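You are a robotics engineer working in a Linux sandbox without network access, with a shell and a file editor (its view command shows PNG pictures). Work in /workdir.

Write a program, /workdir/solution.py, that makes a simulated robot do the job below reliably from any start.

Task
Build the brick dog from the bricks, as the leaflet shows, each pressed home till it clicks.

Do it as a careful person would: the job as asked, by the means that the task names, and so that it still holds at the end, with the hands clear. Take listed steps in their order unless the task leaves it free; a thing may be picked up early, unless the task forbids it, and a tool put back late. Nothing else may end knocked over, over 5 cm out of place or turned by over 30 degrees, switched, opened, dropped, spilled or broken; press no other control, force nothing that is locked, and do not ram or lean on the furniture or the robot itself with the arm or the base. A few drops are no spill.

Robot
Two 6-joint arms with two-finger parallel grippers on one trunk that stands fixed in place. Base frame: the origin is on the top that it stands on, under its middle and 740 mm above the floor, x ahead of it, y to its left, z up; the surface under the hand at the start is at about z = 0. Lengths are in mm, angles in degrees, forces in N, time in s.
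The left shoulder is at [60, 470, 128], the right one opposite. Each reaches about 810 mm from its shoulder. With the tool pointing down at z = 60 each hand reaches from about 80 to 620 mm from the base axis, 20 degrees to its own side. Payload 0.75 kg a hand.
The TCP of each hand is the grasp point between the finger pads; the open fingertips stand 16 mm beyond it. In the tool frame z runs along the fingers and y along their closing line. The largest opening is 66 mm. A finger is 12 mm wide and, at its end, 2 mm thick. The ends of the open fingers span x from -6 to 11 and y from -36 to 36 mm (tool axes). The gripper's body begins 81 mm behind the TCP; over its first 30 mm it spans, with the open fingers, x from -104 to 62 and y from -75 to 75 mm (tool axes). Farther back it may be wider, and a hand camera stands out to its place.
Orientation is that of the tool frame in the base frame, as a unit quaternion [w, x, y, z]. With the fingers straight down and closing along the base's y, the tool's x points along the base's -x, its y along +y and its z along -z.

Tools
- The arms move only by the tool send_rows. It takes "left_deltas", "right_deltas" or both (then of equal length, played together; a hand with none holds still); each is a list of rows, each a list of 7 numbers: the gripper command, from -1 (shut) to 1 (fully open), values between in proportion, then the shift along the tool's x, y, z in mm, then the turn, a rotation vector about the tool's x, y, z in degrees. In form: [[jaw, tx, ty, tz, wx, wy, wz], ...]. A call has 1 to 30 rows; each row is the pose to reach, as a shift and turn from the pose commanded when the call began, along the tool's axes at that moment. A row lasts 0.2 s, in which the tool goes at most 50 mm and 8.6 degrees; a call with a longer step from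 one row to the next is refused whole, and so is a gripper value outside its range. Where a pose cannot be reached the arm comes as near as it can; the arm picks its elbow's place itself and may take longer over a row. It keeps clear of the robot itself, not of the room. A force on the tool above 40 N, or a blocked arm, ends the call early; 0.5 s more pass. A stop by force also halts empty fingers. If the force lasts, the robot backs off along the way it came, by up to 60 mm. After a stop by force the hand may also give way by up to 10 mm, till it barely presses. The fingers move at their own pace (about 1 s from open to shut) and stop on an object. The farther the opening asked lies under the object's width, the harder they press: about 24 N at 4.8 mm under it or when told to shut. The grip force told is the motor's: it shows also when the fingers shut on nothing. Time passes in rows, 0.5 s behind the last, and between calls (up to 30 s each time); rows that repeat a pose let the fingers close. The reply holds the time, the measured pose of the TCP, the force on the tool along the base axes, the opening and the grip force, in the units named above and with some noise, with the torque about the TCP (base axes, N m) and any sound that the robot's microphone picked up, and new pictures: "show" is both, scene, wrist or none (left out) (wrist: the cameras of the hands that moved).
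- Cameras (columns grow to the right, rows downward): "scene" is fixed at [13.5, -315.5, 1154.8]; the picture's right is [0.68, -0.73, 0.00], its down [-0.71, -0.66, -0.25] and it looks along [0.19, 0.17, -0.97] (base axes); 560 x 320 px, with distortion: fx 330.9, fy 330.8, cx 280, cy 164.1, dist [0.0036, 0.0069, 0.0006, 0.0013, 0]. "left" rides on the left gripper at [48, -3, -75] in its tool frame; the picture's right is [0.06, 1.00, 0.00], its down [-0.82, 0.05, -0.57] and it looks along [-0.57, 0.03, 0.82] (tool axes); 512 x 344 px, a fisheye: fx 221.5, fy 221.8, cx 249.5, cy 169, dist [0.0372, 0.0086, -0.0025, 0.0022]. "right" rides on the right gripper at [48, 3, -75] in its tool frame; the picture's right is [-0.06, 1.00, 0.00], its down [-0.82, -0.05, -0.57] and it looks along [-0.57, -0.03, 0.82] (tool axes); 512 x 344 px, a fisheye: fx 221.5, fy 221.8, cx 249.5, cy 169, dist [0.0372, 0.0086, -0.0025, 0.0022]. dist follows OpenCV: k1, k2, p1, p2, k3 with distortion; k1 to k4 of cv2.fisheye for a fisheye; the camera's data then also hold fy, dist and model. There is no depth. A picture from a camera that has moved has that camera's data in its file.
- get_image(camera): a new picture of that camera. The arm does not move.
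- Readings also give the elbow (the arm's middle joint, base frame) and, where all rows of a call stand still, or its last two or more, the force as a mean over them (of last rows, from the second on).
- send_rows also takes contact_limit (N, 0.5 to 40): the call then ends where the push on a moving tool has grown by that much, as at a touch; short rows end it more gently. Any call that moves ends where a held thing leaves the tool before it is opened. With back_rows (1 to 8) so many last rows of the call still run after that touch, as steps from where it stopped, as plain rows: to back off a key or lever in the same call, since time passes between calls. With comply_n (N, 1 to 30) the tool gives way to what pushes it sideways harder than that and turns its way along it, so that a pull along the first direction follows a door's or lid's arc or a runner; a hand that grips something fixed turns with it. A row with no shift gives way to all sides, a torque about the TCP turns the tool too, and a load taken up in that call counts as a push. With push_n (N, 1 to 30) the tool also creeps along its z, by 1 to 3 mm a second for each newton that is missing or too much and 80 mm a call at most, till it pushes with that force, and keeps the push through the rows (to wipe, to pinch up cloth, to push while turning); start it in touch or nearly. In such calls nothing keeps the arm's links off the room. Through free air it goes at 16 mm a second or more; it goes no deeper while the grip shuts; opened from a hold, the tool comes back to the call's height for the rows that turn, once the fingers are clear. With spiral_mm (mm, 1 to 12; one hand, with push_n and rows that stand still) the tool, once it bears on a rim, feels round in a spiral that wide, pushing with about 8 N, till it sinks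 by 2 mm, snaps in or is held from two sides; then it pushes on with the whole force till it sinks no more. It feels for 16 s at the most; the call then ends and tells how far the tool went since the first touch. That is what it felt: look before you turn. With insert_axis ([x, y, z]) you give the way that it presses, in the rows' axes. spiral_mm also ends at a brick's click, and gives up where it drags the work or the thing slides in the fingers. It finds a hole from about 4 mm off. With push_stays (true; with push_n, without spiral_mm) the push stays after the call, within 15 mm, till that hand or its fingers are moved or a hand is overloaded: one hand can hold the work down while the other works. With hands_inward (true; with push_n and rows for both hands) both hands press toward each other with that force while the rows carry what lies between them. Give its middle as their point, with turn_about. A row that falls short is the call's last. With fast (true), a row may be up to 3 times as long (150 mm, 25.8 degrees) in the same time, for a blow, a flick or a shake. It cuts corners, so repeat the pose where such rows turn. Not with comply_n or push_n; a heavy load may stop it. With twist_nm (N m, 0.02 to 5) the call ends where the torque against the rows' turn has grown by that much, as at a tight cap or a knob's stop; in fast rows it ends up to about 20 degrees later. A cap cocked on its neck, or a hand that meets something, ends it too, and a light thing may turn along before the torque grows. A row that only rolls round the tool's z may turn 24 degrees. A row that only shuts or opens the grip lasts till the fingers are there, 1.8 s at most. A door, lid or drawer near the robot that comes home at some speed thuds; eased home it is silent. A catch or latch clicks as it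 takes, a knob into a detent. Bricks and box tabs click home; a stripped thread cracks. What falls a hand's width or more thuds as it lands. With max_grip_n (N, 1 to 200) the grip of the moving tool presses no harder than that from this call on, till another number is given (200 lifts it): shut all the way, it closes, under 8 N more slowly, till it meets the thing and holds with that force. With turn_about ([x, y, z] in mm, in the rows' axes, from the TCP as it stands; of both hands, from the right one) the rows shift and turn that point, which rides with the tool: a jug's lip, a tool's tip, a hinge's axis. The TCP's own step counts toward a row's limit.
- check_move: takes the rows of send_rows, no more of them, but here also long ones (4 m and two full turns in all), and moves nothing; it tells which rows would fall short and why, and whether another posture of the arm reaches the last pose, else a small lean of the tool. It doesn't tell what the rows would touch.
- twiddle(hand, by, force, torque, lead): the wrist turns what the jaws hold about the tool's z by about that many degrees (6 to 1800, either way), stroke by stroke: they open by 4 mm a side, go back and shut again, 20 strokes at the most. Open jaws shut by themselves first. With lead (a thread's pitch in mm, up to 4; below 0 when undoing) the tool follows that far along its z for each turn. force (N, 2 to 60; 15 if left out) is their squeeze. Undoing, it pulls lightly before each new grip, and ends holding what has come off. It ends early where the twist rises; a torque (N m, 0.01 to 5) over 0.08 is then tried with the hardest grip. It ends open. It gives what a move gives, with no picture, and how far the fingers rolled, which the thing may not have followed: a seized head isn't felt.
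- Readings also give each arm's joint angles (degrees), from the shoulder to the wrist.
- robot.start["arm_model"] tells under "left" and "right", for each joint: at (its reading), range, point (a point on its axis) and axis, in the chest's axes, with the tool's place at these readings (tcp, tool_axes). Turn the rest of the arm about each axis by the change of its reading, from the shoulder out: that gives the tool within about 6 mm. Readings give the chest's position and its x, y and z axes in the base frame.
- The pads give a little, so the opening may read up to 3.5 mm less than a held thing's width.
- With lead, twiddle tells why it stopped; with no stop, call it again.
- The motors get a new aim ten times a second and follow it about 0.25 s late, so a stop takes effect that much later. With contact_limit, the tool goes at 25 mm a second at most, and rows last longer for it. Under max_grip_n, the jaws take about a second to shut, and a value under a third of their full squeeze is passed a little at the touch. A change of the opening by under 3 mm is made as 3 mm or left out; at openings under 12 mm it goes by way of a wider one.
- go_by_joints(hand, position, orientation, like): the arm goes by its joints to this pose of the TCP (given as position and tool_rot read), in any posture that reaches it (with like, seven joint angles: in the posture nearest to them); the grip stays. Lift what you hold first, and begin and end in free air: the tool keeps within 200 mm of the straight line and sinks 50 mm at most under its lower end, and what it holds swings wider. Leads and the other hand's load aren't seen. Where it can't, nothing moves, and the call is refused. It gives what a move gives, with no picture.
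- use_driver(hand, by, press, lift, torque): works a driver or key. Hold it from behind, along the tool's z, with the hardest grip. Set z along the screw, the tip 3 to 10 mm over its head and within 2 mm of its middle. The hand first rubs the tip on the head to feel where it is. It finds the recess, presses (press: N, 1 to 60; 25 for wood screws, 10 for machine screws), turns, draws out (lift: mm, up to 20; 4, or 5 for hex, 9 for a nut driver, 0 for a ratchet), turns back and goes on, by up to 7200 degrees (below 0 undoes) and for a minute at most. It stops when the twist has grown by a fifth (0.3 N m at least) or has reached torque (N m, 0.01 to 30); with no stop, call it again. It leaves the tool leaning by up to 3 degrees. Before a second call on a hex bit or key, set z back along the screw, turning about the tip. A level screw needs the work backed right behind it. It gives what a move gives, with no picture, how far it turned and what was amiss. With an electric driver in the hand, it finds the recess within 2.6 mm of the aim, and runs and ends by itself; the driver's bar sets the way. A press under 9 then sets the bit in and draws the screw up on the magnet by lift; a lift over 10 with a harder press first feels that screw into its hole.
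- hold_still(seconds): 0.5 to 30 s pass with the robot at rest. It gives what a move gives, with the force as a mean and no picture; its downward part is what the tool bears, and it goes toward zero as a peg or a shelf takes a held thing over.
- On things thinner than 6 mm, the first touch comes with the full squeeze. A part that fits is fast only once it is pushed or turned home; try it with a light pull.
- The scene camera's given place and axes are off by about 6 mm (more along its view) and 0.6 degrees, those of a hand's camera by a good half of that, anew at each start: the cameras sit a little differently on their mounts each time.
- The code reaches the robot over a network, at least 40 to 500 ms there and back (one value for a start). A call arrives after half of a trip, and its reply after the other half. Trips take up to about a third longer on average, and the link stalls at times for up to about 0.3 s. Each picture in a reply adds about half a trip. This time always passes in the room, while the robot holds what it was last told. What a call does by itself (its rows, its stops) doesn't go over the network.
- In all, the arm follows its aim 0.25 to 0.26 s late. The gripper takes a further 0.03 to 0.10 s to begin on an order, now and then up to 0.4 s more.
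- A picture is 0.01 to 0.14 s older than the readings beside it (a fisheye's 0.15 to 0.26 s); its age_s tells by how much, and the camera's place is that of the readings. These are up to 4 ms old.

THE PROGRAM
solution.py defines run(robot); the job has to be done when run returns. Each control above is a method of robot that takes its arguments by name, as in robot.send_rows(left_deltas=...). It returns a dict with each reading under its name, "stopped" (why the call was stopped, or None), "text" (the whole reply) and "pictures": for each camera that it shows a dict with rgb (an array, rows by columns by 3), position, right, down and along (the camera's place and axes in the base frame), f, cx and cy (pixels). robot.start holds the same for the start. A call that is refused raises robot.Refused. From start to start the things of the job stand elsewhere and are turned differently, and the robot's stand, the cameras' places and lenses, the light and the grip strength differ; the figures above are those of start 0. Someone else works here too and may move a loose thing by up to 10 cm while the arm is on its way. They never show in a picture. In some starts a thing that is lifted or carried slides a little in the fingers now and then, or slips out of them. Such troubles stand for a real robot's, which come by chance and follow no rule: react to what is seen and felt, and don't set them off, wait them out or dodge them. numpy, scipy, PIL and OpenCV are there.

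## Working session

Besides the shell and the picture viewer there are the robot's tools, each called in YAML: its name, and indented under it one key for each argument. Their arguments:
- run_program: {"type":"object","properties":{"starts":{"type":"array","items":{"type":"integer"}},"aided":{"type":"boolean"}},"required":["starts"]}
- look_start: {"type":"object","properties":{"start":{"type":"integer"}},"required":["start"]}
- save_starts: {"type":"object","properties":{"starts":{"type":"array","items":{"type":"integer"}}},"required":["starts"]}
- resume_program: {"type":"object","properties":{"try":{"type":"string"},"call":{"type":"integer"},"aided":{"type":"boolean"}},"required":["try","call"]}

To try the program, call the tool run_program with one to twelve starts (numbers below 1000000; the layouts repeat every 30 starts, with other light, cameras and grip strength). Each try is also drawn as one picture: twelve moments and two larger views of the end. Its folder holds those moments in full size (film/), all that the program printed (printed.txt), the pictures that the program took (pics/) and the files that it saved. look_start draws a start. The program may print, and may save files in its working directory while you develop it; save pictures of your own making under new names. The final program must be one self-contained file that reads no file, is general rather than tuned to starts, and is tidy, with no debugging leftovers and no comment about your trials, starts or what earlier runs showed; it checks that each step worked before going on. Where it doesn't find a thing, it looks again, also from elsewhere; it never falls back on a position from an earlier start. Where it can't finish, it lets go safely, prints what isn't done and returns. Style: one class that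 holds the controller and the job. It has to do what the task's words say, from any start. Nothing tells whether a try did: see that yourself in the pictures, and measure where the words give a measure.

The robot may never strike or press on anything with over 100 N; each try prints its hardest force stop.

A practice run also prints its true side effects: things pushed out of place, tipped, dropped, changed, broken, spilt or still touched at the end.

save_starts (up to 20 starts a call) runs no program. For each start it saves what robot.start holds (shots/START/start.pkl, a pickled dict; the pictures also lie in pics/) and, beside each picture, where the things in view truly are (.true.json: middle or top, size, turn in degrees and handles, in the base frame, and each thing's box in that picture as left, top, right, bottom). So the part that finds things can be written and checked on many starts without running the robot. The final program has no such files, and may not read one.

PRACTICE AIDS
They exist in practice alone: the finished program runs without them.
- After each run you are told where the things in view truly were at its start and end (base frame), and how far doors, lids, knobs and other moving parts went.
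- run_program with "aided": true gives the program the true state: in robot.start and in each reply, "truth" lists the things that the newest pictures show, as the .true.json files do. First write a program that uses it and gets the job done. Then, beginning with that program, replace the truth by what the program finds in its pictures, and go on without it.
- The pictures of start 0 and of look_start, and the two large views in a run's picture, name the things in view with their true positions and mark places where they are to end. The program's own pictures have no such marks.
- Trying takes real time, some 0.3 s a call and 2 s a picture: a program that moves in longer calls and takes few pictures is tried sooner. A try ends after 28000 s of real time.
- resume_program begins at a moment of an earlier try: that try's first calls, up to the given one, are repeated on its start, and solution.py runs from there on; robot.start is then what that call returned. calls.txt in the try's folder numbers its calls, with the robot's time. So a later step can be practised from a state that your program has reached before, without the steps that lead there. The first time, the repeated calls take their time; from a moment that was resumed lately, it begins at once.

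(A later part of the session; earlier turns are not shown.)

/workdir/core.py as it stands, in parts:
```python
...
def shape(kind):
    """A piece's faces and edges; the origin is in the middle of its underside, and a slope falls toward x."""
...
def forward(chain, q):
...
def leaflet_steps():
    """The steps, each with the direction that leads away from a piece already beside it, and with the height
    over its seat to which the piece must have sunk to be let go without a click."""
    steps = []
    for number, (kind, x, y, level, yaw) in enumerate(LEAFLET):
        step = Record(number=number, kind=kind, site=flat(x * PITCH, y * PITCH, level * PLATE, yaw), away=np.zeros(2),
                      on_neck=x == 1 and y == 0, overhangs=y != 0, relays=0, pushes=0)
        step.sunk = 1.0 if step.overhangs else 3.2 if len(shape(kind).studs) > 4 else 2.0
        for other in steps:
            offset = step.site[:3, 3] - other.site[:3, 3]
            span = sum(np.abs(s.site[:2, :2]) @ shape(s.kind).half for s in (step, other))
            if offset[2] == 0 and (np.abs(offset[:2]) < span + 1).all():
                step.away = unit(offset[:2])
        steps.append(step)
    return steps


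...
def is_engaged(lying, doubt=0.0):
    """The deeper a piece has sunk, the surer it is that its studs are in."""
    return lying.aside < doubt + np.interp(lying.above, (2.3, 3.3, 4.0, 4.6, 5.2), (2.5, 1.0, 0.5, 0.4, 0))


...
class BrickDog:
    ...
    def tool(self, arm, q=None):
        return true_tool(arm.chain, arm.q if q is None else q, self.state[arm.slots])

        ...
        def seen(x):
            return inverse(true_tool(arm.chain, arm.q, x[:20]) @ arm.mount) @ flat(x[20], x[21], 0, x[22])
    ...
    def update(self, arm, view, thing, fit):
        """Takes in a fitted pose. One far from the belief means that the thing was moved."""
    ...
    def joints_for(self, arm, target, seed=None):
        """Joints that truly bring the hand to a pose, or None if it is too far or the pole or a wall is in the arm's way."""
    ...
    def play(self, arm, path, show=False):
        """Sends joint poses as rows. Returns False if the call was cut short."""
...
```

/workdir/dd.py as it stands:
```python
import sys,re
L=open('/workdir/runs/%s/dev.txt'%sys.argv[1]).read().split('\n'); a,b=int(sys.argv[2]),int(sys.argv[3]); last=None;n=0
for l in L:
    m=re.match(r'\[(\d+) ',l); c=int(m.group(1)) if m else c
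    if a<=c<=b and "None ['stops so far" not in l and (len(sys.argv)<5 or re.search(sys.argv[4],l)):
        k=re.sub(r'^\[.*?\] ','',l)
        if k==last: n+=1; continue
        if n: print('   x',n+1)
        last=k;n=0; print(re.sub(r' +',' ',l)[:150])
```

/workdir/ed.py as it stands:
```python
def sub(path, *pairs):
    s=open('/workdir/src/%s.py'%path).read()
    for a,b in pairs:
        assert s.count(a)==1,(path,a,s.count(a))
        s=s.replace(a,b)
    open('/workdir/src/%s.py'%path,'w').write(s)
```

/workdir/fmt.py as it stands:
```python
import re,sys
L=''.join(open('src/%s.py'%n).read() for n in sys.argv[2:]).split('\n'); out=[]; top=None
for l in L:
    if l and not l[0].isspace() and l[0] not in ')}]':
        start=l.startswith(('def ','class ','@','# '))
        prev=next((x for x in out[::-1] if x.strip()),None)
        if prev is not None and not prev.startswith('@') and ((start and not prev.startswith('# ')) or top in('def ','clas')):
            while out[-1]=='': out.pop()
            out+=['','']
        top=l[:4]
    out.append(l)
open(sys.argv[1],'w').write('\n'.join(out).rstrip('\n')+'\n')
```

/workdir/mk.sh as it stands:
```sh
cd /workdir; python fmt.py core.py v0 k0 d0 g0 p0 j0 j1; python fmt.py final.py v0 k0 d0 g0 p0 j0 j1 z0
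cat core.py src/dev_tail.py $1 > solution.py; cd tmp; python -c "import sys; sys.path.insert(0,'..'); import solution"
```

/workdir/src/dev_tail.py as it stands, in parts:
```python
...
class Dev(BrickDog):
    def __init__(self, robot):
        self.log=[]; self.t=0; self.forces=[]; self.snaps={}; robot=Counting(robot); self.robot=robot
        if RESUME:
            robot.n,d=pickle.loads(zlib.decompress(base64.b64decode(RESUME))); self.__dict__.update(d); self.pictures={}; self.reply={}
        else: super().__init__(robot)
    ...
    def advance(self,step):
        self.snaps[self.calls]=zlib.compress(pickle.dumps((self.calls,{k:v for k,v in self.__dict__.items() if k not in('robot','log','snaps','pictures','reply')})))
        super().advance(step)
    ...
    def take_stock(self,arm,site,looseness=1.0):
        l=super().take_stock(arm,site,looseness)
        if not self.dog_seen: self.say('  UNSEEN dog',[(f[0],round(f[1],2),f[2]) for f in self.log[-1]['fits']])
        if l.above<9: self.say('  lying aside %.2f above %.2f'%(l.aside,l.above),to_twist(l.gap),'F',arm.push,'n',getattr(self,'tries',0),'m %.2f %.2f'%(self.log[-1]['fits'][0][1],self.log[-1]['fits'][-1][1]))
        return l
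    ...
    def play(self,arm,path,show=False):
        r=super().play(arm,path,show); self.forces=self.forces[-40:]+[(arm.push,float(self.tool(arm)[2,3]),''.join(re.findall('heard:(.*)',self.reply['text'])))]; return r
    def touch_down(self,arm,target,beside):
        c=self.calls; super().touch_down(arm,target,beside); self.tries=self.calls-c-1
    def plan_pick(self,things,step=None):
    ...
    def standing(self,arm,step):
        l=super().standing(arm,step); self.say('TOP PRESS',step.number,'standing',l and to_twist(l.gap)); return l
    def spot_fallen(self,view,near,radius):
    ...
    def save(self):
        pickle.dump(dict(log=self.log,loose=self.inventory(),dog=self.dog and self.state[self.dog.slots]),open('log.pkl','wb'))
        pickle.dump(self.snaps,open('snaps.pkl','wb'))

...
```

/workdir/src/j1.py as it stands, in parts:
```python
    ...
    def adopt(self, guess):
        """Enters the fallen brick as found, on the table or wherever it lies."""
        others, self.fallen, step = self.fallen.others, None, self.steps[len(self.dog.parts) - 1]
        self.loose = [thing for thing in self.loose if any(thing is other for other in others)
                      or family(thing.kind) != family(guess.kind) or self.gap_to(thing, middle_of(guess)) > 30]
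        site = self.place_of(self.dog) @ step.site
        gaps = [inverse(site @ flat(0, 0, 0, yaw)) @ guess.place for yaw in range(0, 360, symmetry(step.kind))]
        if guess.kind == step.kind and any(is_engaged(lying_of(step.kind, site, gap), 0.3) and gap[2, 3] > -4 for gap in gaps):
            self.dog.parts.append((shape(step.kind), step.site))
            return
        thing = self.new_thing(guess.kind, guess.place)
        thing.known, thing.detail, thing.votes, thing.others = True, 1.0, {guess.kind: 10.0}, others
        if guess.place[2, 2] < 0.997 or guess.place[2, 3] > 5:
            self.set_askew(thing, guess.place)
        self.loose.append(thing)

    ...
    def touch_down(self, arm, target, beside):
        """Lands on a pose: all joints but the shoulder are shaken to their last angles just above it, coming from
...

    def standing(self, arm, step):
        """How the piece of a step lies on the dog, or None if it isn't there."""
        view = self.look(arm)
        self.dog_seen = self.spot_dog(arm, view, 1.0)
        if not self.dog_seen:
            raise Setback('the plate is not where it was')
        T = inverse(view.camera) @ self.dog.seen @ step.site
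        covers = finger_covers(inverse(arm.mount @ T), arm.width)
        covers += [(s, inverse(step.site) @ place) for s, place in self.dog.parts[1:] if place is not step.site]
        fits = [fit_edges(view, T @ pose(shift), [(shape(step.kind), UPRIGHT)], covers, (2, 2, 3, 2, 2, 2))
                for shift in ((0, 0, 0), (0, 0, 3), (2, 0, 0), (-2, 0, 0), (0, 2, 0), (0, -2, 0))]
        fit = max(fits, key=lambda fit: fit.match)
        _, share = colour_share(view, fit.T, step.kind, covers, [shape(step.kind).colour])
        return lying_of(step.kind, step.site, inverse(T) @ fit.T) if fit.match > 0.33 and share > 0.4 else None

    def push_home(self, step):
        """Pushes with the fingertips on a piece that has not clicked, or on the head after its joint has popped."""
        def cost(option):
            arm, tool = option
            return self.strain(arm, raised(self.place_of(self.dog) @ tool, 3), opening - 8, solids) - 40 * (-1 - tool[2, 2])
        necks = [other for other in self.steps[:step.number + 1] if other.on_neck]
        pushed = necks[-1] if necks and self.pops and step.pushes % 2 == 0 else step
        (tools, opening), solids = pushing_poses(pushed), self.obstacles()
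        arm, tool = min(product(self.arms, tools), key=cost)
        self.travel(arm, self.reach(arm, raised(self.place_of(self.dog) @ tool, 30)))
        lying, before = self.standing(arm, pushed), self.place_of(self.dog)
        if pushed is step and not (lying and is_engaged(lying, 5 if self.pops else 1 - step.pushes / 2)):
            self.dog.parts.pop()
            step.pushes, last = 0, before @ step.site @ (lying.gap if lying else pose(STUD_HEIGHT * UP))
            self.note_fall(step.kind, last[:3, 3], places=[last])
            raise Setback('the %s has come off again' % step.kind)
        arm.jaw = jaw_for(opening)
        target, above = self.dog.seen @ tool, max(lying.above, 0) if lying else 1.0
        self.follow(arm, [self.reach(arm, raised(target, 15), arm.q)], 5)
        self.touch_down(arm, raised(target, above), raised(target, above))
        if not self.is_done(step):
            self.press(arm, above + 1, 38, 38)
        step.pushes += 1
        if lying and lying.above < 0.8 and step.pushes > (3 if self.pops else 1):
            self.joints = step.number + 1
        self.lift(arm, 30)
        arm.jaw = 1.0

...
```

run_program:
  starts: [3,5,9,13]

```text
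start 3: the program ran to its end; ended at 1883 s after 941 calls; force stops 1, the hardest at 40 N; side effects: none; picture: runs/040_start3/film.png
truly, at the start (base frame, mm): green base plate middle [68.0, -169.0, 5.0], turned -170.0 degrees; white two-by-four brick middle [319.0, -462.0, 12.0], turned -21.0 degrees; white two-by-four brick middle [279.0, -610.0, 12.0], turned -31.0 degrees; red round brick middle [257.0, -355.0, 12.0], turned -100.0 degrees; orange two-by-two brick middle [224.0, -526.0, 12.0], turned -27.0 degrees; orange two-by-two brick middle [377.0, -569.0, 12.0], turned -113.0 degrees; white two-by-eight brick middle [402.0, -55.0, 12.0], turned 11.0 degrees; orange two-by-two brick middle [298.0, -222.0, 12.0], turned 82.0 degrees; black two-by-three brick middle [365.0, -209.0, 12.0], turned 116.0 degrees; orange two-by-three brick middle [160.0, 40.0, 12.0], turned -62.0 degrees; orange two-by-two sloped brick middle [329.0, 49.0, 12.0], turned -111.0 degrees; blue two-by-three building plate middle [-12.0, -338.0, 5.0], turned 75.0 degrees; white one-by-two brick middle [329.0, -149.0, 12.0], turned -148.0 degrees; white two-by-four brick middle [378.0, -384.0, 12.0], turned 175.0 degrees; orange two-by-four brick middle [413.0, 173.0, 12.0], turned 22.0 degrees; black round plate middle [402.0, -274.0, 5.0], turned 58.0 degrees
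truly, at the end (base frame, mm): green base plate middle [61.0, -187.0, 5.0], turned -171.0 degrees; white two-by-four brick middle [93.0, -182.0, 101.0], turned 9.0 degrees; white two-by-four brick middle [93.0, -181.0, 18.0], turned 99.0 degrees; red round brick middle [140.0, -174.0, 18.0], turned 9.0 degrees; white two-by-eight brick middle [45.0, -189.0, 57.0], turned 9.0 degrees; orange two-by-two brick middle [93.0, -182.0, 37.0], turned 99.0 degrees; black two-by-three brick middle [37.0, -191.0, 76.0], turned 9.0 degrees; orange two-by-two sloped brick middle [-2.0, -197.0, 95.0], turned 9.0 degrees; white one-by-two brick middle [-10.0, -198.0, 114.0], turned -81.0 degrees; white two-by-four brick middle [-2.0, -197.0, 18.0], turned -81.0 degrees; black round plate middle [108.0, -179.0, 114.0], turned 9.0 degrees; orange two-by-two brick middle [77.0, -184.0, 140.0], turned -81.0 degrees; black two-by-two sloped brick middle [71.0, -152.0, 140.0], turned 100.0 degrees; black two-by-two sloped brick middle [82.0, -215.0, 141.0], turned -81.0 degrees; brown dog picture middle [292.0, 440.0, 16.0], turned -90.0 degrees; spotted dog picture middle [219.0, 440.0, 16.0], turned -90.0 degrees
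The dog is built, and every piece has been pressed home.
parts 18 joints 18 clicks 18 t 1883.1 cpu 144

start 5: the program ran to its end; ended at 2081 s after 861 calls; force stops 2, the hardest at 41 N; side effects: none; picture: runs/040_start5/film.png
truly, at the start (base frame, mm): green base plate middle [271.0, -93.0, 5.0], turned 22.0 degrees; white two-by-four brick middle [283.0, -384.0, 12.0], turned -158.0 degrees; white two-by-four brick middle [355.0, -214.0, 12.0], turned 16.0 degrees; red round brick middle [437.0, -54.0, 12.0], turned -157.0 degrees; orange two-by-two brick middle [354.0, -317.0, 12.0], turned 9.0 degrees; orange two-by-two brick middle [82.0, -329.0, 12.0], turned -72.0 degrees; white two-by-eight brick middle [286.0, 73.0, 12.0], turned 51.0 degrees; orange two-by-two brick middle [180.0, -316.0, 12.0], turned 100.0 degrees; black two-by-three brick middle [308.0, 191.0, 12.0], turned -36.0 degrees; orange two-by-three brick middle [461.0, 75.0, 12.0], turned 58.0 degrees; orange two-by-two sloped brick middle [195.0, 257.0, 12.0], turned 83.0 degrees; blue two-by-three building plate middle [455.0, -414.0, 5.0], turned 111.0 degrees; white one-by-two brick middle [536.0, 247.0, 12.0], turned -38.0 degrees; white two-by-four brick middle [469.0, -275.0, 12.0], turned -76.0 degrees; orange two-by-four brick middle [110.0, 159.0, 12.0], turned -66.0 degrees; black round plate middle [273.0, -553.0, 5.0], turned 126.0 degrees
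truly, at the end (base frame, mm): green base plate middle [263.0, -100.0, 5.0], turned 24.0 degrees; white two-by-four brick middle [204.0, -126.0, 18.0], turned -66.0 degrees; white two-by-four brick middle [292.0, -87.0, 18.0], turned 114.0 degrees; red round brick middle [336.0, -68.0, 18.0], turned -156.0 degrees; orange two-by-two brick middle [204.0, -126.0, 37.0], turned 24.0 degrees; orange two-by-two brick middle [204.0, -126.0, 76.0], turned -156.0 degrees; white two-by-eight brick middle [248.0, -106.0, 57.0], turned 24.0 degrees; orange two-by-two brick middle [277.0, -93.0, 140.0], turned -156.0 degrees; black two-by-three brick middle [241.0, -110.0, 76.0], turned -156.0 degrees; orange two-by-three brick middle [285.0, -90.0, 76.0], turned 24.0 degrees; orange two-by-two sloped brick middle [204.0, -126.0, 95.0], turned 24.0 degrees; blue two-by-three building plate middle [285.0, -90.0, 89.0], turned -156.0 degrees; white one-by-two brick middle [197.0, -129.0, 114.0], turned -66.0 degrees; white two-by-four brick middle [292.0, -87.0, 101.0], turned -156.0 degrees; orange two-by-four brick middle [277.0, -93.0, 121.0], turned -66.0 degrees; black round plate middle [307.0, -80.0, 114.0], turned 114.0 degrees
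The dog is built, and every piece has been pressed home.
parts 18 joints 18 clicks 18 t 2080.7 cpu 131

start 9: the program ran to its end; ended at 2249 s after 940 calls; force stops 2, the hardest at 41 N; side effects: none; picture: runs/040_start9/film.png
truly, at the start (base frame, mm): green base plate middle [145.0, -168.0, 5.0], turned -116.0 degrees; white two-by-four brick middle [190.0, -390.0, 12.0], turned -33.0 degrees; white two-by-four brick middle [293.0, -339.0, 12.0], turned 1.0 degrees; red round brick middle [367.0, -254.0, 12.0], turned 73.0 degrees; orange two-by-two brick middle [289.0, -136.0, 12.0], turned 123.0 degrees; orange two-by-two brick middle [481.0, -285.0, 12.0], turned -95.0 degrees; white two-by-eight brick middle [410.0, -44.0, 12.0], turned -71.0 degrees; orange two-by-two brick middle [290.0, -492.0, 12.0], turned 128.0 degrees; black two-by-three brick middle [353.0, 167.0, 12.0], turned -121.0 degrees; orange two-by-three brick middle [278.0, 104.0, 12.0], turned -140.0 degrees; orange two-by-two sloped brick middle [477.0, 174.0, 12.0], turned -149.0 degrees; blue two-by-three building plate middle [395.0, -405.0, 5.0], turned -164.0 degrees; white one-by-two brick middle [377.0, -156.0, 12.0], turned 0.0 degrees; white two-by-four brick middle [213.0, -520.0, 12.0], turned 48.0 degrees; orange two-by-four brick middle [367.0, 72.0, 12.0], turned 176.0 degrees; black round plate middle [272.0, -252.0, 5.0], turned -92.0 degrees
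truly, at the end (base frame, mm): green base plate middle [133.0, -185.0, 5.0], turned -116.0 degrees; white two-by-four brick middle [147.0, -157.0, 101.0], turned 64.0 degrees; white two-by-four brick middle [106.0, -243.0, 18.0], turned 154.0 degrees; red round brick middle [168.0, -113.0, 18.0], turned 64.0 degrees; orange two-by-two brick middle [106.0, -243.0, 37.0], turned 155.0 degrees; orange two-by-two brick middle [140.0, -171.0, 140.0], turned -25.0 degrees; white two-by-eight brick middle [126.0, -200.0, 57.0], turned -116.0 degrees; orange two-by-two brick middle [106.0, -243.0, 76.0], turned 155.0 degrees; black two-by-three brick middle [123.0, -207.0, 76.0], turned -116.0 degrees; orange two-by-three brick middle [144.0, -164.0, 76.0], turned -116.0 degrees; orange two-by-two sloped brick middle [106.0, -243.0, 95.0], turned 65.0 degrees; blue two-by-three building plate middle [144.0, -164.0, 89.0], turned -116.0 degrees; white one-by-two brick middle [102.0, -250.0, 114.0], turned -25.0 degrees; white two-by-four brick middle [147.0, -157.0, 18.0], turned 154.0 degrees; orange two-by-four brick middle [140.0, -171.0, 121.0], turned -26.0 degrees; black round plate middle [154.0, -142.0, 114.0], turned -116.0 degrees
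The dog is built, and every piece has been pressed home.
parts 18 joints 18 clicks 18 t 2248.8 cpu 157

start 13: the program ran to its end; ended at 1874 s after 807 calls; force stops 1, the hardest at 41 N; side effects: none; picture: runs/040_start13/film.png
truly, at the start (base frame, mm): green base plate middle [392.0, -146.0, 5.0], turned -71.0 degrees; white two-by-four brick middle [162.0, -291.0, 12.0], turned -51.0 degrees; white two-by-four brick middle [173.0, -155.0, 12.0], turned -2.0 degrees; red round brick middle [264.0, -271.0, 12.0], turned 35.0 degrees; orange two-by-two brick middle [391.0, -427.0, 12.0], turned -44.0 degrees; orange two-by-two brick middle [277.0, -395.0, 12.0], turned 90.0 degrees; white two-by-eight brick middle [346.0, 52.0, 12.0], turned -89.0 degrees; orange two-by-two brick middle [167.0, -571.0, 12.0], turned 116.0 degrees; black two-by-three brick middle [246.0, -29.0, 12.0], turned 30.0 degrees; orange two-by-three brick middle [404.0, 14.0, 12.0], turned 114.0 degrees; orange two-by-two sloped brick middle [285.0, 231.0, 12.0], turned -162.0 degrees; blue two-by-three building plate middle [307.0, -475.0, 5.0], turned -174.0 degrees; white one-by-two brick middle [157.0, -2.0, 12.0], turned 75.0 degrees; white two-by-four brick middle [419.0, -329.0, 12.0], turned 145.0 degrees; orange two-by-four brick middle [241.0, 163.0, 12.0], turned 179.0 degrees; black round plate middle [374.0, -518.0, 5.0], turned 36.0 degrees
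truly, at the end (base frame, mm): green base plate middle [383.0, -152.0, 5.0], turned -74.0 degrees; white two-by-four brick middle [374.0, -122.0, 18.0], turned -164.0 degrees; white two-by-four brick middle [374.0, -122.0, 101.0], turned 106.0 degrees; red round brick middle [361.0, -75.0, 18.0], turned 106.0 degrees; orange two-by-two brick middle [374.0, -122.0, 37.0], turned -74.0 degrees; white two-by-eight brick middle [387.0, -168.0, 57.0], turned -74.0 degrees; orange two-by-two brick middle [378.0, -137.0, 140.0], turned -164.0 degrees; black two-by-three brick middle [389.0, -176.0, 76.0], turned 106.0 degrees; orange two-by-three brick middle [376.0, -129.0, 76.0], turned -74.0 degrees; orange two-by-two sloped brick middle [400.0, -214.0, 95.0], turned 106.0 degrees; blue two-by-three building plate middle [376.0, -129.0, 89.0], turned -74.0 degrees; white one-by-two brick middle [402.0, -222.0, 114.0], turned -164.0 degrees; white two-by-four brick middle [400.0, -214.0, 18.0], turned -164.0 degrees; orange two-by-four brick middle [378.0, -137.0, 121.0], turned 16.0 degrees; black round plate middle [369.0, -106.0, 114.0], turned 106.0 degrees; orange two-by-two brick middle [400.0, -214.0, 76.0], turned 16.0 degrees
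The dog is built, and every piece has been pressed home.
parts 18 joints 18 clicks 18 t 1873.9 cpu 132
```

```bash
cd /workdir; export OMP_NUM_THREADS=1 OPENBLAS_NUM_THREADS=1; for s in 3 5 9 13; do echo == $s; python dd.py 040_start$s 0 1200 "SPOIL|CLUNG|SETB|STRAY|TOP|CONFIRM|put down|DONE" | sed 's/CONFIRM \[[^]]*\]/CONF/; s/ asks.*//; s/TOP PRESS/TOP/; s/ pushes / p/; s/^\[[0-9]* [0-9]*\] //; s/SETBACK the/SB/; s/standing//' | cut -c1-80 | tr '\n' '|' | sed 's/|SPOIL/\nSPOIL/g' | cut -c1-420; echo; done
```

```text
== 3
TOP 0  [ 0.06 0.11 0.52 -0.11 -0.83 -0.1 ]|DONE 0 white 2x4 p1 pops 0
SPOIL 1 white 2x4 [2.17 1.25]|TOP 1  [ 1.75 -2.88 0.36 -0.42 -1.61 -0.42]|SB white 2x4 has come off again|CONF [ 100.93 -161.1 22.87] [-0. 0. 1. 10.91] False 12.2 0.71 |TOP 1  [ 0.27 0.03 2.19 0.25 0.16 -0.07]|DONE 1 white 2x4 p1 pops 0
SPOIL lift 2 red round|CLUNG 1|DONE 2 red round p0 pops 0|DONE 3 orange 2x2 p0 pops 0
SPOIL 4 orange 2x2 [-1.77 -1.77]|TOP 4  [-1.25 -2.12 3.22 0.11 -1.16 0.27]|SB orange 2x2 has come off again|CONF [ 99.4 -171.24 40.78] [ 0.02 0. 1. 28.82] False 9.7 0.72 |DONE 4 orange 2x2 p0 pops 0
SPOIL lift 5 white 2x8|DONE 5 white 2x8 p0 pops 0|DONE 6 orange 2x3 p0 pops 0
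SPOIL 7 black 2x3 [-1.85 -2.41]|TOP 7  [-2.26 -1.94 3.51 -0.04 -0.97 0.99]|SB black 2x3 has come off again|CONF [ 42.23 -184.3 80.57] [ 0.02 -0.01 1. 68.61] True 8.4 0.61 |DONE 7 black 2x3 p0 pops 0
SPOIL lift 8 orange 2x2|CLUNG 1|DONE 8 orange 2x2 p0 pops 0|TOP 9  [ 0.6 -0.08 -0.1 -0.32 -0.81 -0.07]|DONE 9 blue plate p1 pops 0
SPOIL 10 orange slope [2.17 1.25]|TOP 10  [ 1.91 1.19 3.68 -0.66 0.11 -0.64]|SB orange slope has come off again|CONF [ 6.8 -190.5 98.85] [-0. -0.01 1. 86.88] False 8.1 0.67 |DONE 10 orange slope p0 pops 0
SPOIL lift 11 white 2x4|DONE 11 white 2x4 p0 pops 0|DONE 12 white 1x2 p0 pops 0|put down orange 2x4 
SPOIL 13 orange 2x4 [2.41 0.65]|TOP 13  [ 2.1 -2.21 -0.06 0.05 1.21 -0.59]|TOP 13  None|SB orange 2x4 has come off again|CONF [ 89.31 -172.42 125.52] [ -0. -0. 1. 113.56] True 10.7 0.67 |DONE 13 orange 2x4 p0 pops 0|DONE 14 black round p0 pops 0|put down orange 2x2 |DONE 15 orange 2x2 p0 pops 0
SPOIL 16 black slope [-2.41 -1.85]|TOP 16  None|SB black slope has come off again|CONF [ 97.5 -216.02 30.88] [-0.03 -0.96 -0.29 34.24] True 0.5 0.26 NO|CONF [ -44.87 -259.21 9.88] [-0. 0. 1. -2.08] False 8.4 0.69 |DONE 16 black slope p0 pops 0
SPOIL lift 17 black slope|DONE 17 black slope p0 pops 0|

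== 5
SPOIL 0 white 2x4 [-2.5 0. ]|TOP 0  [-0.26 2.86 3.09 -0.14 -1.6 -0.03]|SB white 2x4 has come off again|CONF [ 214.68 -117.86 22.31] [-0. -0.01 1. 10.35] False 12.2 0.71 |DONE 0 white 2x4 p0 pops 0
SPOIL lift 1 white 2x4|CLUNG 1|DONE 1 white 2x4 p0 pops 0|DONE 2 red round p0 pops 0
SPOIL 3 orange 2x2 [-0. -2.5]|TOP 3  [ 0.66 -1.94 3.04 -0.02 -0.6 -0.39]|TOP 3  [ 0.89 -1.8 2.9 -0.1 -0.99 -0.4 ]|TOP 3  [ 0.87 -1.61 3.23 -0.18 -0.92 -0.47]|SB orange 2x2 has come off again|CONF [ 221.04 -119.14 40.79] [ 0.02 -0. 1. 28.83] False 9.6 0.72 |DONE 3 orange 2x2 p0 pops 0
SPOIL lift 4 orange 2x2|DONE 4 orange 2x2 p0 pops 0|DONE 5 white 2x8 p0 pops 0
SPOIL 6 orange 2x3 [-0.65 2.41]|TOP 6  [ 0.19 2.21 3.93 -0.73 -0.81 -0.01]|SB orange 2x3 has come off again|CONF [294.64 -83.29 79.89] [ 0.01 -0.01 1. 67.93] False 10.2 0.67 |DONE 6 orange 2x3 p0 pops 0|put down black 2x3 
SPOIL lift 7 black 2x3|DONE 7 black 2x3 p0 pops 0|DONE 8 orange 2x2 p0 pops 0
SPOIL 9 blue plate [1.77 1.77]|TOP 9  [ 1.67 1.52 3.75 -0.98 0.05 0.02]|SB blue plate has come off again|CONF [297.1 -84.48 91.87] [-0. -0.02 1. 86.95] False 9.0 0.63 |DONE 9 blue plate p0 pops 0|put down orange slope |DONE 10 orange slope p0 pops 0|DONE 11 white 2x4 p0 pops 0|put down white 1x2 
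SPOIL 12 white 1x2 [-2.5 0. ]|TOP 12  None|SB white 1x2 has come off again|CONF [ 207.09 -124.96 118.66] [ 0. 0. 1. 106.7] False -2.5 0.01 NO|CONF [103.01 -79.72 6.44] [-1. 0. -0. 6.47] False 6.5 0.69 |put down white 1x2 ('FLIP', array([-0.43, -0.01, 0.9 , 19.7 ]), np.float64(5.8))|CONF [ 87.05 -170.57 11.68] [ 0. 0. 1. -0.28] False 7.8 0.71 |DONE 12 white 1x2 p0 pops 0|DONE 13 orange 2x4 p0 pops 0|DONE 14 black roun
SPOIL 15 orange 2x2 [ 2.17 -1.25]|TOP 15  [ 3. -1.7 4.03 0.24 0.2 0.11]|SB orange 2x2 has come off again|CONF [284.02 -91.05 143.99] [ -0. 0. 1. 132.03] False 9.0 0.68 |DONE 15 orange 2x2 p0 pops 0
SPOIL lift 16 black slope|DONE 16 black slope p0 pops 0|DONE 17 black slope p0 pops 0|

== 9
TOP 0  [ 0.02 0.07 2.56 -0.13 0.09 -0.07]|DONE 0 white 2x4 p1 pops 0|SETBACK a move was stopped
SPOIL 1 white 2x4 [ 0.65 -2.41]|TOP 1  [-2.65 -0.59 4.42 0.05 -0.12 -0.2 ]|SB white 2x4 has come off again|CONF [ 162.15 -145.86 22.78] [ 0. 0. 1. 10.82] False 10.5 0.63 |DONE 1 white 2x4 p0 pops 0
SPOIL lift 2 red round|CLUNG 1|TOP 2  [ 0.21 -0.14 -0.01 0.44 -0.24 -0.11]|DONE 2 red round p0 pops 0|DONE 2 red round p1 pops 0|DONE 3 orange 2x2 p0 pops 0
SPOIL 4 orange 2x2 [-2.17 -1.25]|TOP 4  [-1.42 -1.55 3.41 0.31 -0.87 1.27]|SB orange 2x2 has come off again|CONF [ 162.94 -153.12 42.2 ] [ 0.13 0.02 0.99 30.35] True 4.8 0.47 |DONE 4 orange 2x2 p0 pops 0
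SPOIL lift 5 white 2x8|CLUNG 1|DONE 5 white 2x8 p0 pops 0|DONE 6 orange 2x3 p0 pops 0|put down black 2x3 
SPOIL 7 black 2x3 [-1.85 2.41]|TOP 7  [-1.12 3.34 3.72 0.07 0.1 0.38]|SB black 2x3 has come off again|CONF [ 138.18 -204.57 79.68] [-0. 0. 1. 67.72] False 6.2 0.48 |DONE 7 black 2x3 p0 pops 0
SPOIL lift 8 orange 2x2|DONE 8 orange 2x2 p0 pops 0|DONE 9 blue plate p0 pops 0|put down orange slope 
SPOIL 10 orange slope [-1.77 -1.77]|TOP 10  [-0.57 -1.12 2.96 0.08 -1.88 0.05]|STRAY False [ -0.4 -5.5 -13.3 -2.86 0.63 -0.17] press|TOP 10  [-0.68 -1.08 3.19 0.33 -1.51 0.02]|TOP 10  [-0.39 -1.25 2.87 0.08 -1.6 -0.04]|TOP 10  [-0.18 -1.47 3.18 0.08 -1.31 0.13]|SB orange slope has come off again|CONF [ 116.67 -243.98 98.28] [ 0.02 0. 1. 86.38] False 7.1 0.61 |DONE 10 orange slope p0 pops 0|DONE 11 white 2x4 p0 pops 0
SPOIL 13 orange 2x4 [-0.65 -2.41]|TOP 13  [-2.36 0.15 3.27 0.19 0.19 -0.09]|SB orange 2x4 has come off again|CONF [ 150.2 -171.51 124.03] [ -0. 0. 1. 112.07] False 10.0 0.61 |DONE 13 orange 2x4 p0 pops 0|DONE 14 black round p0 pops 0|DONE 15 orange 2x2 p0 pops 0|put down black slope 
SPOIL 16 black slope [ 1.25 -4.67]|TOP 16  None|SB black slope has come off again|CONF [ 165.53 -190.68 144.26] [ 0. 0. 1. 132.3] False -2.4 0.03 NO|CONF [213.42 -11.28 6.53] [-0.7 -0. -0.71 13.28] False 6.4 0.55 |put down black slope ('FLIP', array([-0.69, -0. , 0.72, 11.01]), 0.7)|CONF [233.51 -23.21 11.4 ] [-0. 0. 1. -0.57] False 7.7 0.65 |DONE 16 black slope p0 pops 0|put down black slope |DONE 17 black slope p0 

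== 13
SPOIL lift 0 white 2x4|CLUNG 1|DONE 0 white 2x4 p0 pops 0|DONE 1 white 2x4 p0 pops 0
SPOIL 2 red round [0. 2.5]|TOP 2  [-0.34 1.58 2.96 -3.14 -0.11 0.58]|DONE 2 red round p1 pops 0
SPOIL lift 3 orange 2x2|CLUNG 1|SB orange 2x2 does not find its studs|put down orange 2x2 |DONE 3 orange 2x2 p0 pops 0|DONE 4 orange 2x2 p0 pops 0
SPOIL 5 white 2x8 [0. 2.5]|TOP 5  [-0.55 2.88 2.63 -0.45 -0.15 0.06]|SB white 2x8 has come off again|CONF [ 385.78 -168.77 61.51] [-0. -0.01 1. 49.55] True 13.2 0.65 |DONE 5 white 2x8 p0 pops 0
SPOIL lift 6 orange 2x3|DONE 6 orange 2x3 p0 pops 0|DONE 7 black 2x3 p0 pops 0|put down orange 2x2 
SPOIL 8 orange 2x2 [-5. 0.]|TOP 8  [-0.3 -0.24 -6.43 1.02 -1.43 -0.34]|TOP 8  None|SB orange 2x2 has come off again|CONF [ 410.73 -220.28 79.24] [-0. 0. 1. 67.28] False 9.0 0.69 |DONE 8 orange 2x2 p0 pops 0
SPOIL lift 9 blue plate|DONE 9 blue plate p0 pops 0|put down orange slope |DONE 10 orange slope p0 pops 0
SPOIL 11 white 2x4 [-1.77 -1.77]|TOP 11  [-1.88 -1.05 4.36 0.26 -0.07 0.01]|SB white 2x4 has come off again|CONF [ 375.32 -125.87 105.92] [ 0. 0. 1. 93.96] False 11.4 0.68 |DONE 11 white 2x4 p0 pops 0
SPOIL lift 12 white 1x2|CLUNG 1|DONE 12 white 1x2 p0 pops 0|put down orange 2x4 |DONE 13 orange 2x4 p0 pops 0
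SPOIL 14 black round [0.09 0.65]|TOP 14  [ 0.77 0.04 1.8 -0.03 0.29 0.35]|DONE 14 black round p1 pops 0|DONE 15 orange 2x2 p0 pops 0|DONE 16 black slope p0 pops 0|put down black slope 
SPOIL 17 black slope [-2.17 1.25]|TOP 17  None|SB black slope has come off again|CONF [ 350.35 -148.32 144.26] [ 0. 0. 1. 132.3] False -2.4 0.03 NO|CONF [ 297.51 -184.25 10.3 ] [ 0. 0. 1. -1.65] False 8.0 0.68 |DONE 17 black slope p0 pops 0|
```

```bash
cd /workdir; export OMP_NUM_THREADS=1 OPENBLAS_NUM_THREADS=1; grep -n -B6 -A22 "SPOIL lift 3" runs/040_start13/dev.txt | cut -c1-150; grep -B8 -A3 "a move was stopped" runs/040_start9/dev.txt | cut -c1-330;  grep -h "stopped in" runs/040_*/dev.txt | cut -c1-200
```

```text
30-[160 309]   press 10/0.1 15/0.1 21/0.2 2/0.1
31-[161 309]   lying aside 1.35 above 4.08 [ 1.24  0.35  4.08 -0.18 -0.2   0.32] F 1.6 n 1 m 0.67 0.66
32-[168 330]   lying aside 1.85 above 6.05 [ 1.62  0.89  6.05  0.14 -0.45  0.02] F 4.0 n 5 m 0.68 0.64
33-[173 344]   lying aside 0.92 above 5.43 [ 0.67  0.56  5.43  0.2  -0.35  0.2 ] F 2.5 n 3 m 0.67 0.65
34-[176 352]   lying aside 0.19 above 5.23 [-0.04 -0.17  5.23 -0.   -0.56  0.09] F 0.9 n 1 m 0.68 0.64
35-[179 355]   press 4/0.7 6/1.5 -2/1.4
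36:[179 355] SPOIL lift 3 orange 2x2
37-[180 356]   rejected base 0.64 1162 [-1.18  2.06  4.17 -0.1   2.03  0.14]
38-[180 356]   rejected base 0.43 1174 [-2.02  1.98  2.44  0.09  0.67  0.14]
39-[180 356]   UNSEEN dog [('held', 0.62, 217), ('base', 0.64, 1162), ('base', 0.43, 1174), ('base', 0.31, 1164)]
40-[181 359]   lying aside 3.76 above 5.44 [ 3.58  1.01  5.44 -0.01 -0.27 -0.25] F 3.4 n 1 m 0.66 0.63
41-[181 359] CLUNG 1
42-[184 367]   lying aside 0.98 above 5.44 [-0.64 -0.71  5.44 -0.02 -0.79  0.12] F 2.1 n 1 m 0.64 0.64
43-[187 375]   lying aside 1.41 above 4.03 [ 1.37  0.29  4.03 -0.08  0.04 -0.01] F 2.3 n 1 m 0.65 0.65
44-[192 389]   lying aside 1.46 above 4.10 [-1.42  0.31  4.1   0.    0.22 -0.04] F -1.2 n 3 m 0.62 0.64
45-[193 391] SETBACK the orange 2x2 does not find its studs
46-[194 393] put down orange 2x2 
47-[199 405]   at [ 410.21 -318.79   59.61]
48-[205 405] plan orange 2x2 [ 409.58 -319.78   29.99] right cost 0.0/0.0 (0, 0, 0, 0) 
49-[218 440]   lying aside 0.63 above 3.72 [-0.5   0.21  3.72 -0.14 -0.02 -0.46] F 4.3 n 2 m 0.64 0.65
50-[222 444]   press 8/0.1 18/0.2 12/4.3 click 1/4.2
51-[224 447] DONE 3 orange 2x2 pushes 0 pops 0 asks 30
52-[224 447] plan orange 2x2 [ 387.51 -431.13  -44.12] right cost 0.0/0.0 (90, 0, 0, 0) 
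53-[240 493]   lying aside 0.58 above 4.94 [-0.02  0.58  4.94  0.78  0.06  0.03] F 2.2 n 5 m 0.65 0.66
54-[244 497]   press 6/1.8 11/2.2 16/5.1 click -2/4.9
55-[246 500] DONE 4 orange 2x2 pushes 0 pops 0 asks 30
56-[246 500] plan white 2x8 [344.9   51.28  91.21] right cost 1.2/0.4 (0, 0, -8, 0) 
57-[255 525]   grip 0.69 553 [ 0.4  -0.12  1.21  0.14 -0.58  0.2 ]
58-[266 558]   lying aside 3.03 above 4.55 [ 0.64  2.9   4.55 -0.08 -0.12  0.07] F 1.8 n 7 m 0.64 0.68
[55 126]   lying aside 0.63 above 4.96 [-0.31 -0.51  4.96 -0.25 -0.01 -0.08] F 2.3 n 2 m 0.68 0.58
[63 134]   press 7/1.3 9/1.4 13/1.7 21/1.7 21/1.8 27/1.9 30/2.1 -3/2.1
[64 134]   lying aside 0.22 above 2.59 [ 0.19  0.01  2.59  0.08 -0.18 -0.14] F -2.8 n 2 m 0.70 0.58
[67 140] TOP PRESS 0 standing [ 0.02  0.07  2.56 -0.13  0.09 -0.07]
[81 163]   press 8/0.0 12/0.0 16/0.0 21/0.1 27/0.2 29/0.3 27/2.3 36/2.6 click -3/2.5
[82 165] DONE 0 white 2x4 pushes 1 pops 0 asks 14
[92 165] plan white 2x4 [ 210.33 -526.98   47.46] right cost 3.9/1.8 (0, 0, -16, 0) 
[98 181]   reply ["right hand out of reach, approached as far as the arm can: row 3 (row 3: the arm would meet the robot's body; short by 5.0 mm and 1.0 degrees)"]
[98 181] SETBACK a move was stopped
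[129 184] plan white 2x4 [ 209.87 -526.83   47.42] right cost 4.0/4.0 (0, 0, 24, 0) 
[151 252]   lying aside 2.77 above 5.01 [-2.68 -0.68  5.01  0.04 -0.74 -0.02] F 1.0 n 8 m 0.60 0.64
[151 252] SPOIL 1 white 2x4 [ 0.65 -2.41]
[426 887]   reply ['stopped in row 1 (right hand): the force on the tool passed its limit at 41 N (the readings are from after the stop); the commanded pose is now the measured one'] ('right', array([
[741 1366]   reply ['stopped in row 1 (right hand): the force on the tool passed its limit at 40 N (the readings are from after the stop); the commanded pose is now the measured one'] ('right', array(
[170 386]   reply ['stopped in row 1 (right hand): the force on the tool passed its limit at 41 N (the readings are from after the stop); the commanded pose is now the measured one'] ('right', array([
[187 412]   reply ['stopped in row 1 (right hand): the force on the tool passed its limit at 41 N (the readings are from after the stop); the commanded pose is now the measured one'] ('right', array([
[569 1258]   reply ['stopped in row 1 (right hand): the force on the tool passed its limit at 41 N (the readings are from after the stop); the commanded pose is now the measured one'] ('right', array(
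[587 1292]   reply ['stopped in row 1 (right hand): the force on the tool passed its limit at 40 N (the readings are from after the stop); the commanded pose is now the measured one'] ('right', array(
```

```bash
cd /workdir; export OMP_NUM_THREADS=1 OPENBLAS_NUM_THREADS=1; cat > e2.py <<'E'
from ed import sub
sub('p0',("relays=0, pushes=0)","relays=0, pushes=0, is_on=False)"))
sub('j1',("""            self.dog.parts.append((shape(step.kind), step.site))
            return
""","""            self.dog.parts.append((shape(step.kind), step.site))
            step.is_on = True
            return
"""),
("""        if pushed is step and not (lying and is_engaged(lying, 5 if self.pops else 1 - step.pushes / 2)):
""","""        engaged = lying and (is_engaged(lying, 5) if self.pops else is_engaged(lying, 1 - step.pushes / 2) and lying.aside < 2)
        if pushed is step and not engaged and not step.is_on:
"""),
("""        step.pushes += 1
        if lying and lying.above < 0.8 and step.pushes > (3 if self.pops else 1):
""","""        step.pushes, step.is_on = step.pushes + 1, False
        if lying and lying.above < 0.8 and lying.aside < 1.2 and step.pushes > (4 if self.pops else 2):
"""),
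("""        \"\"\"Pushes with the fingertips on a piece that has not clicked, or on the head after its joint has popped.\"\"\"""",
"""        \"\"\"Pushes with the fingertips on a piece that has not clicked, or on the head after its joint has popped.
        A piece that stands flush after several hard pushes is home, though its click was not heard.\"\"\""""))
sub('dev_tail',("""c=self.calls; super().touch_down(arm,target,beside); self.tries=self.calls-c-1""",
"""c=self.calls; self.hov=[]; super().touch_down(arm,target,beside); self.tries=self.calls-c-1
        g=self.joints_for(arm,target,arm.q); J=forward(arm.chain,g)[1]
        self.landings.append(dict(call=self.calls,hand=arm.hand,goal=g,J=J,qs=self.hov[:],target=target,tool=self.tool(arm),held=bool(arm.held),seen=self.dog.seen))"""),
("""r=super().play(arm,path,show); self.forces""","""r=super().play(arm,path,show); self.hov.append((arm.q.copy(),arm.command.copy(),arm.push)); self.forces"""),
("self.log=[]; self.t=0;","self.log=[]; self.hov=[]; self.landings=[]; self.t=0;"),
("if k not in('robot','log',","if k not in('robot','log','hov','landings',"),
("pickle.dump(dict(log=self.log,","pickle.dump(dict(log=self.log,landings=self.landings,"),
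("""        if l.above<9: self.say""","""        if self.landings and self.landings[-1]['call']==self.calls: self.landings[-1].update(shift=self.dog.seen[:2,:2]@l.shift,above=l.above,aside=l.aside,after=self.dog.seen)
        if l.above<9: self.say"""))
E
python e2.py; sh mk.sh
```

```text
(no output)
```

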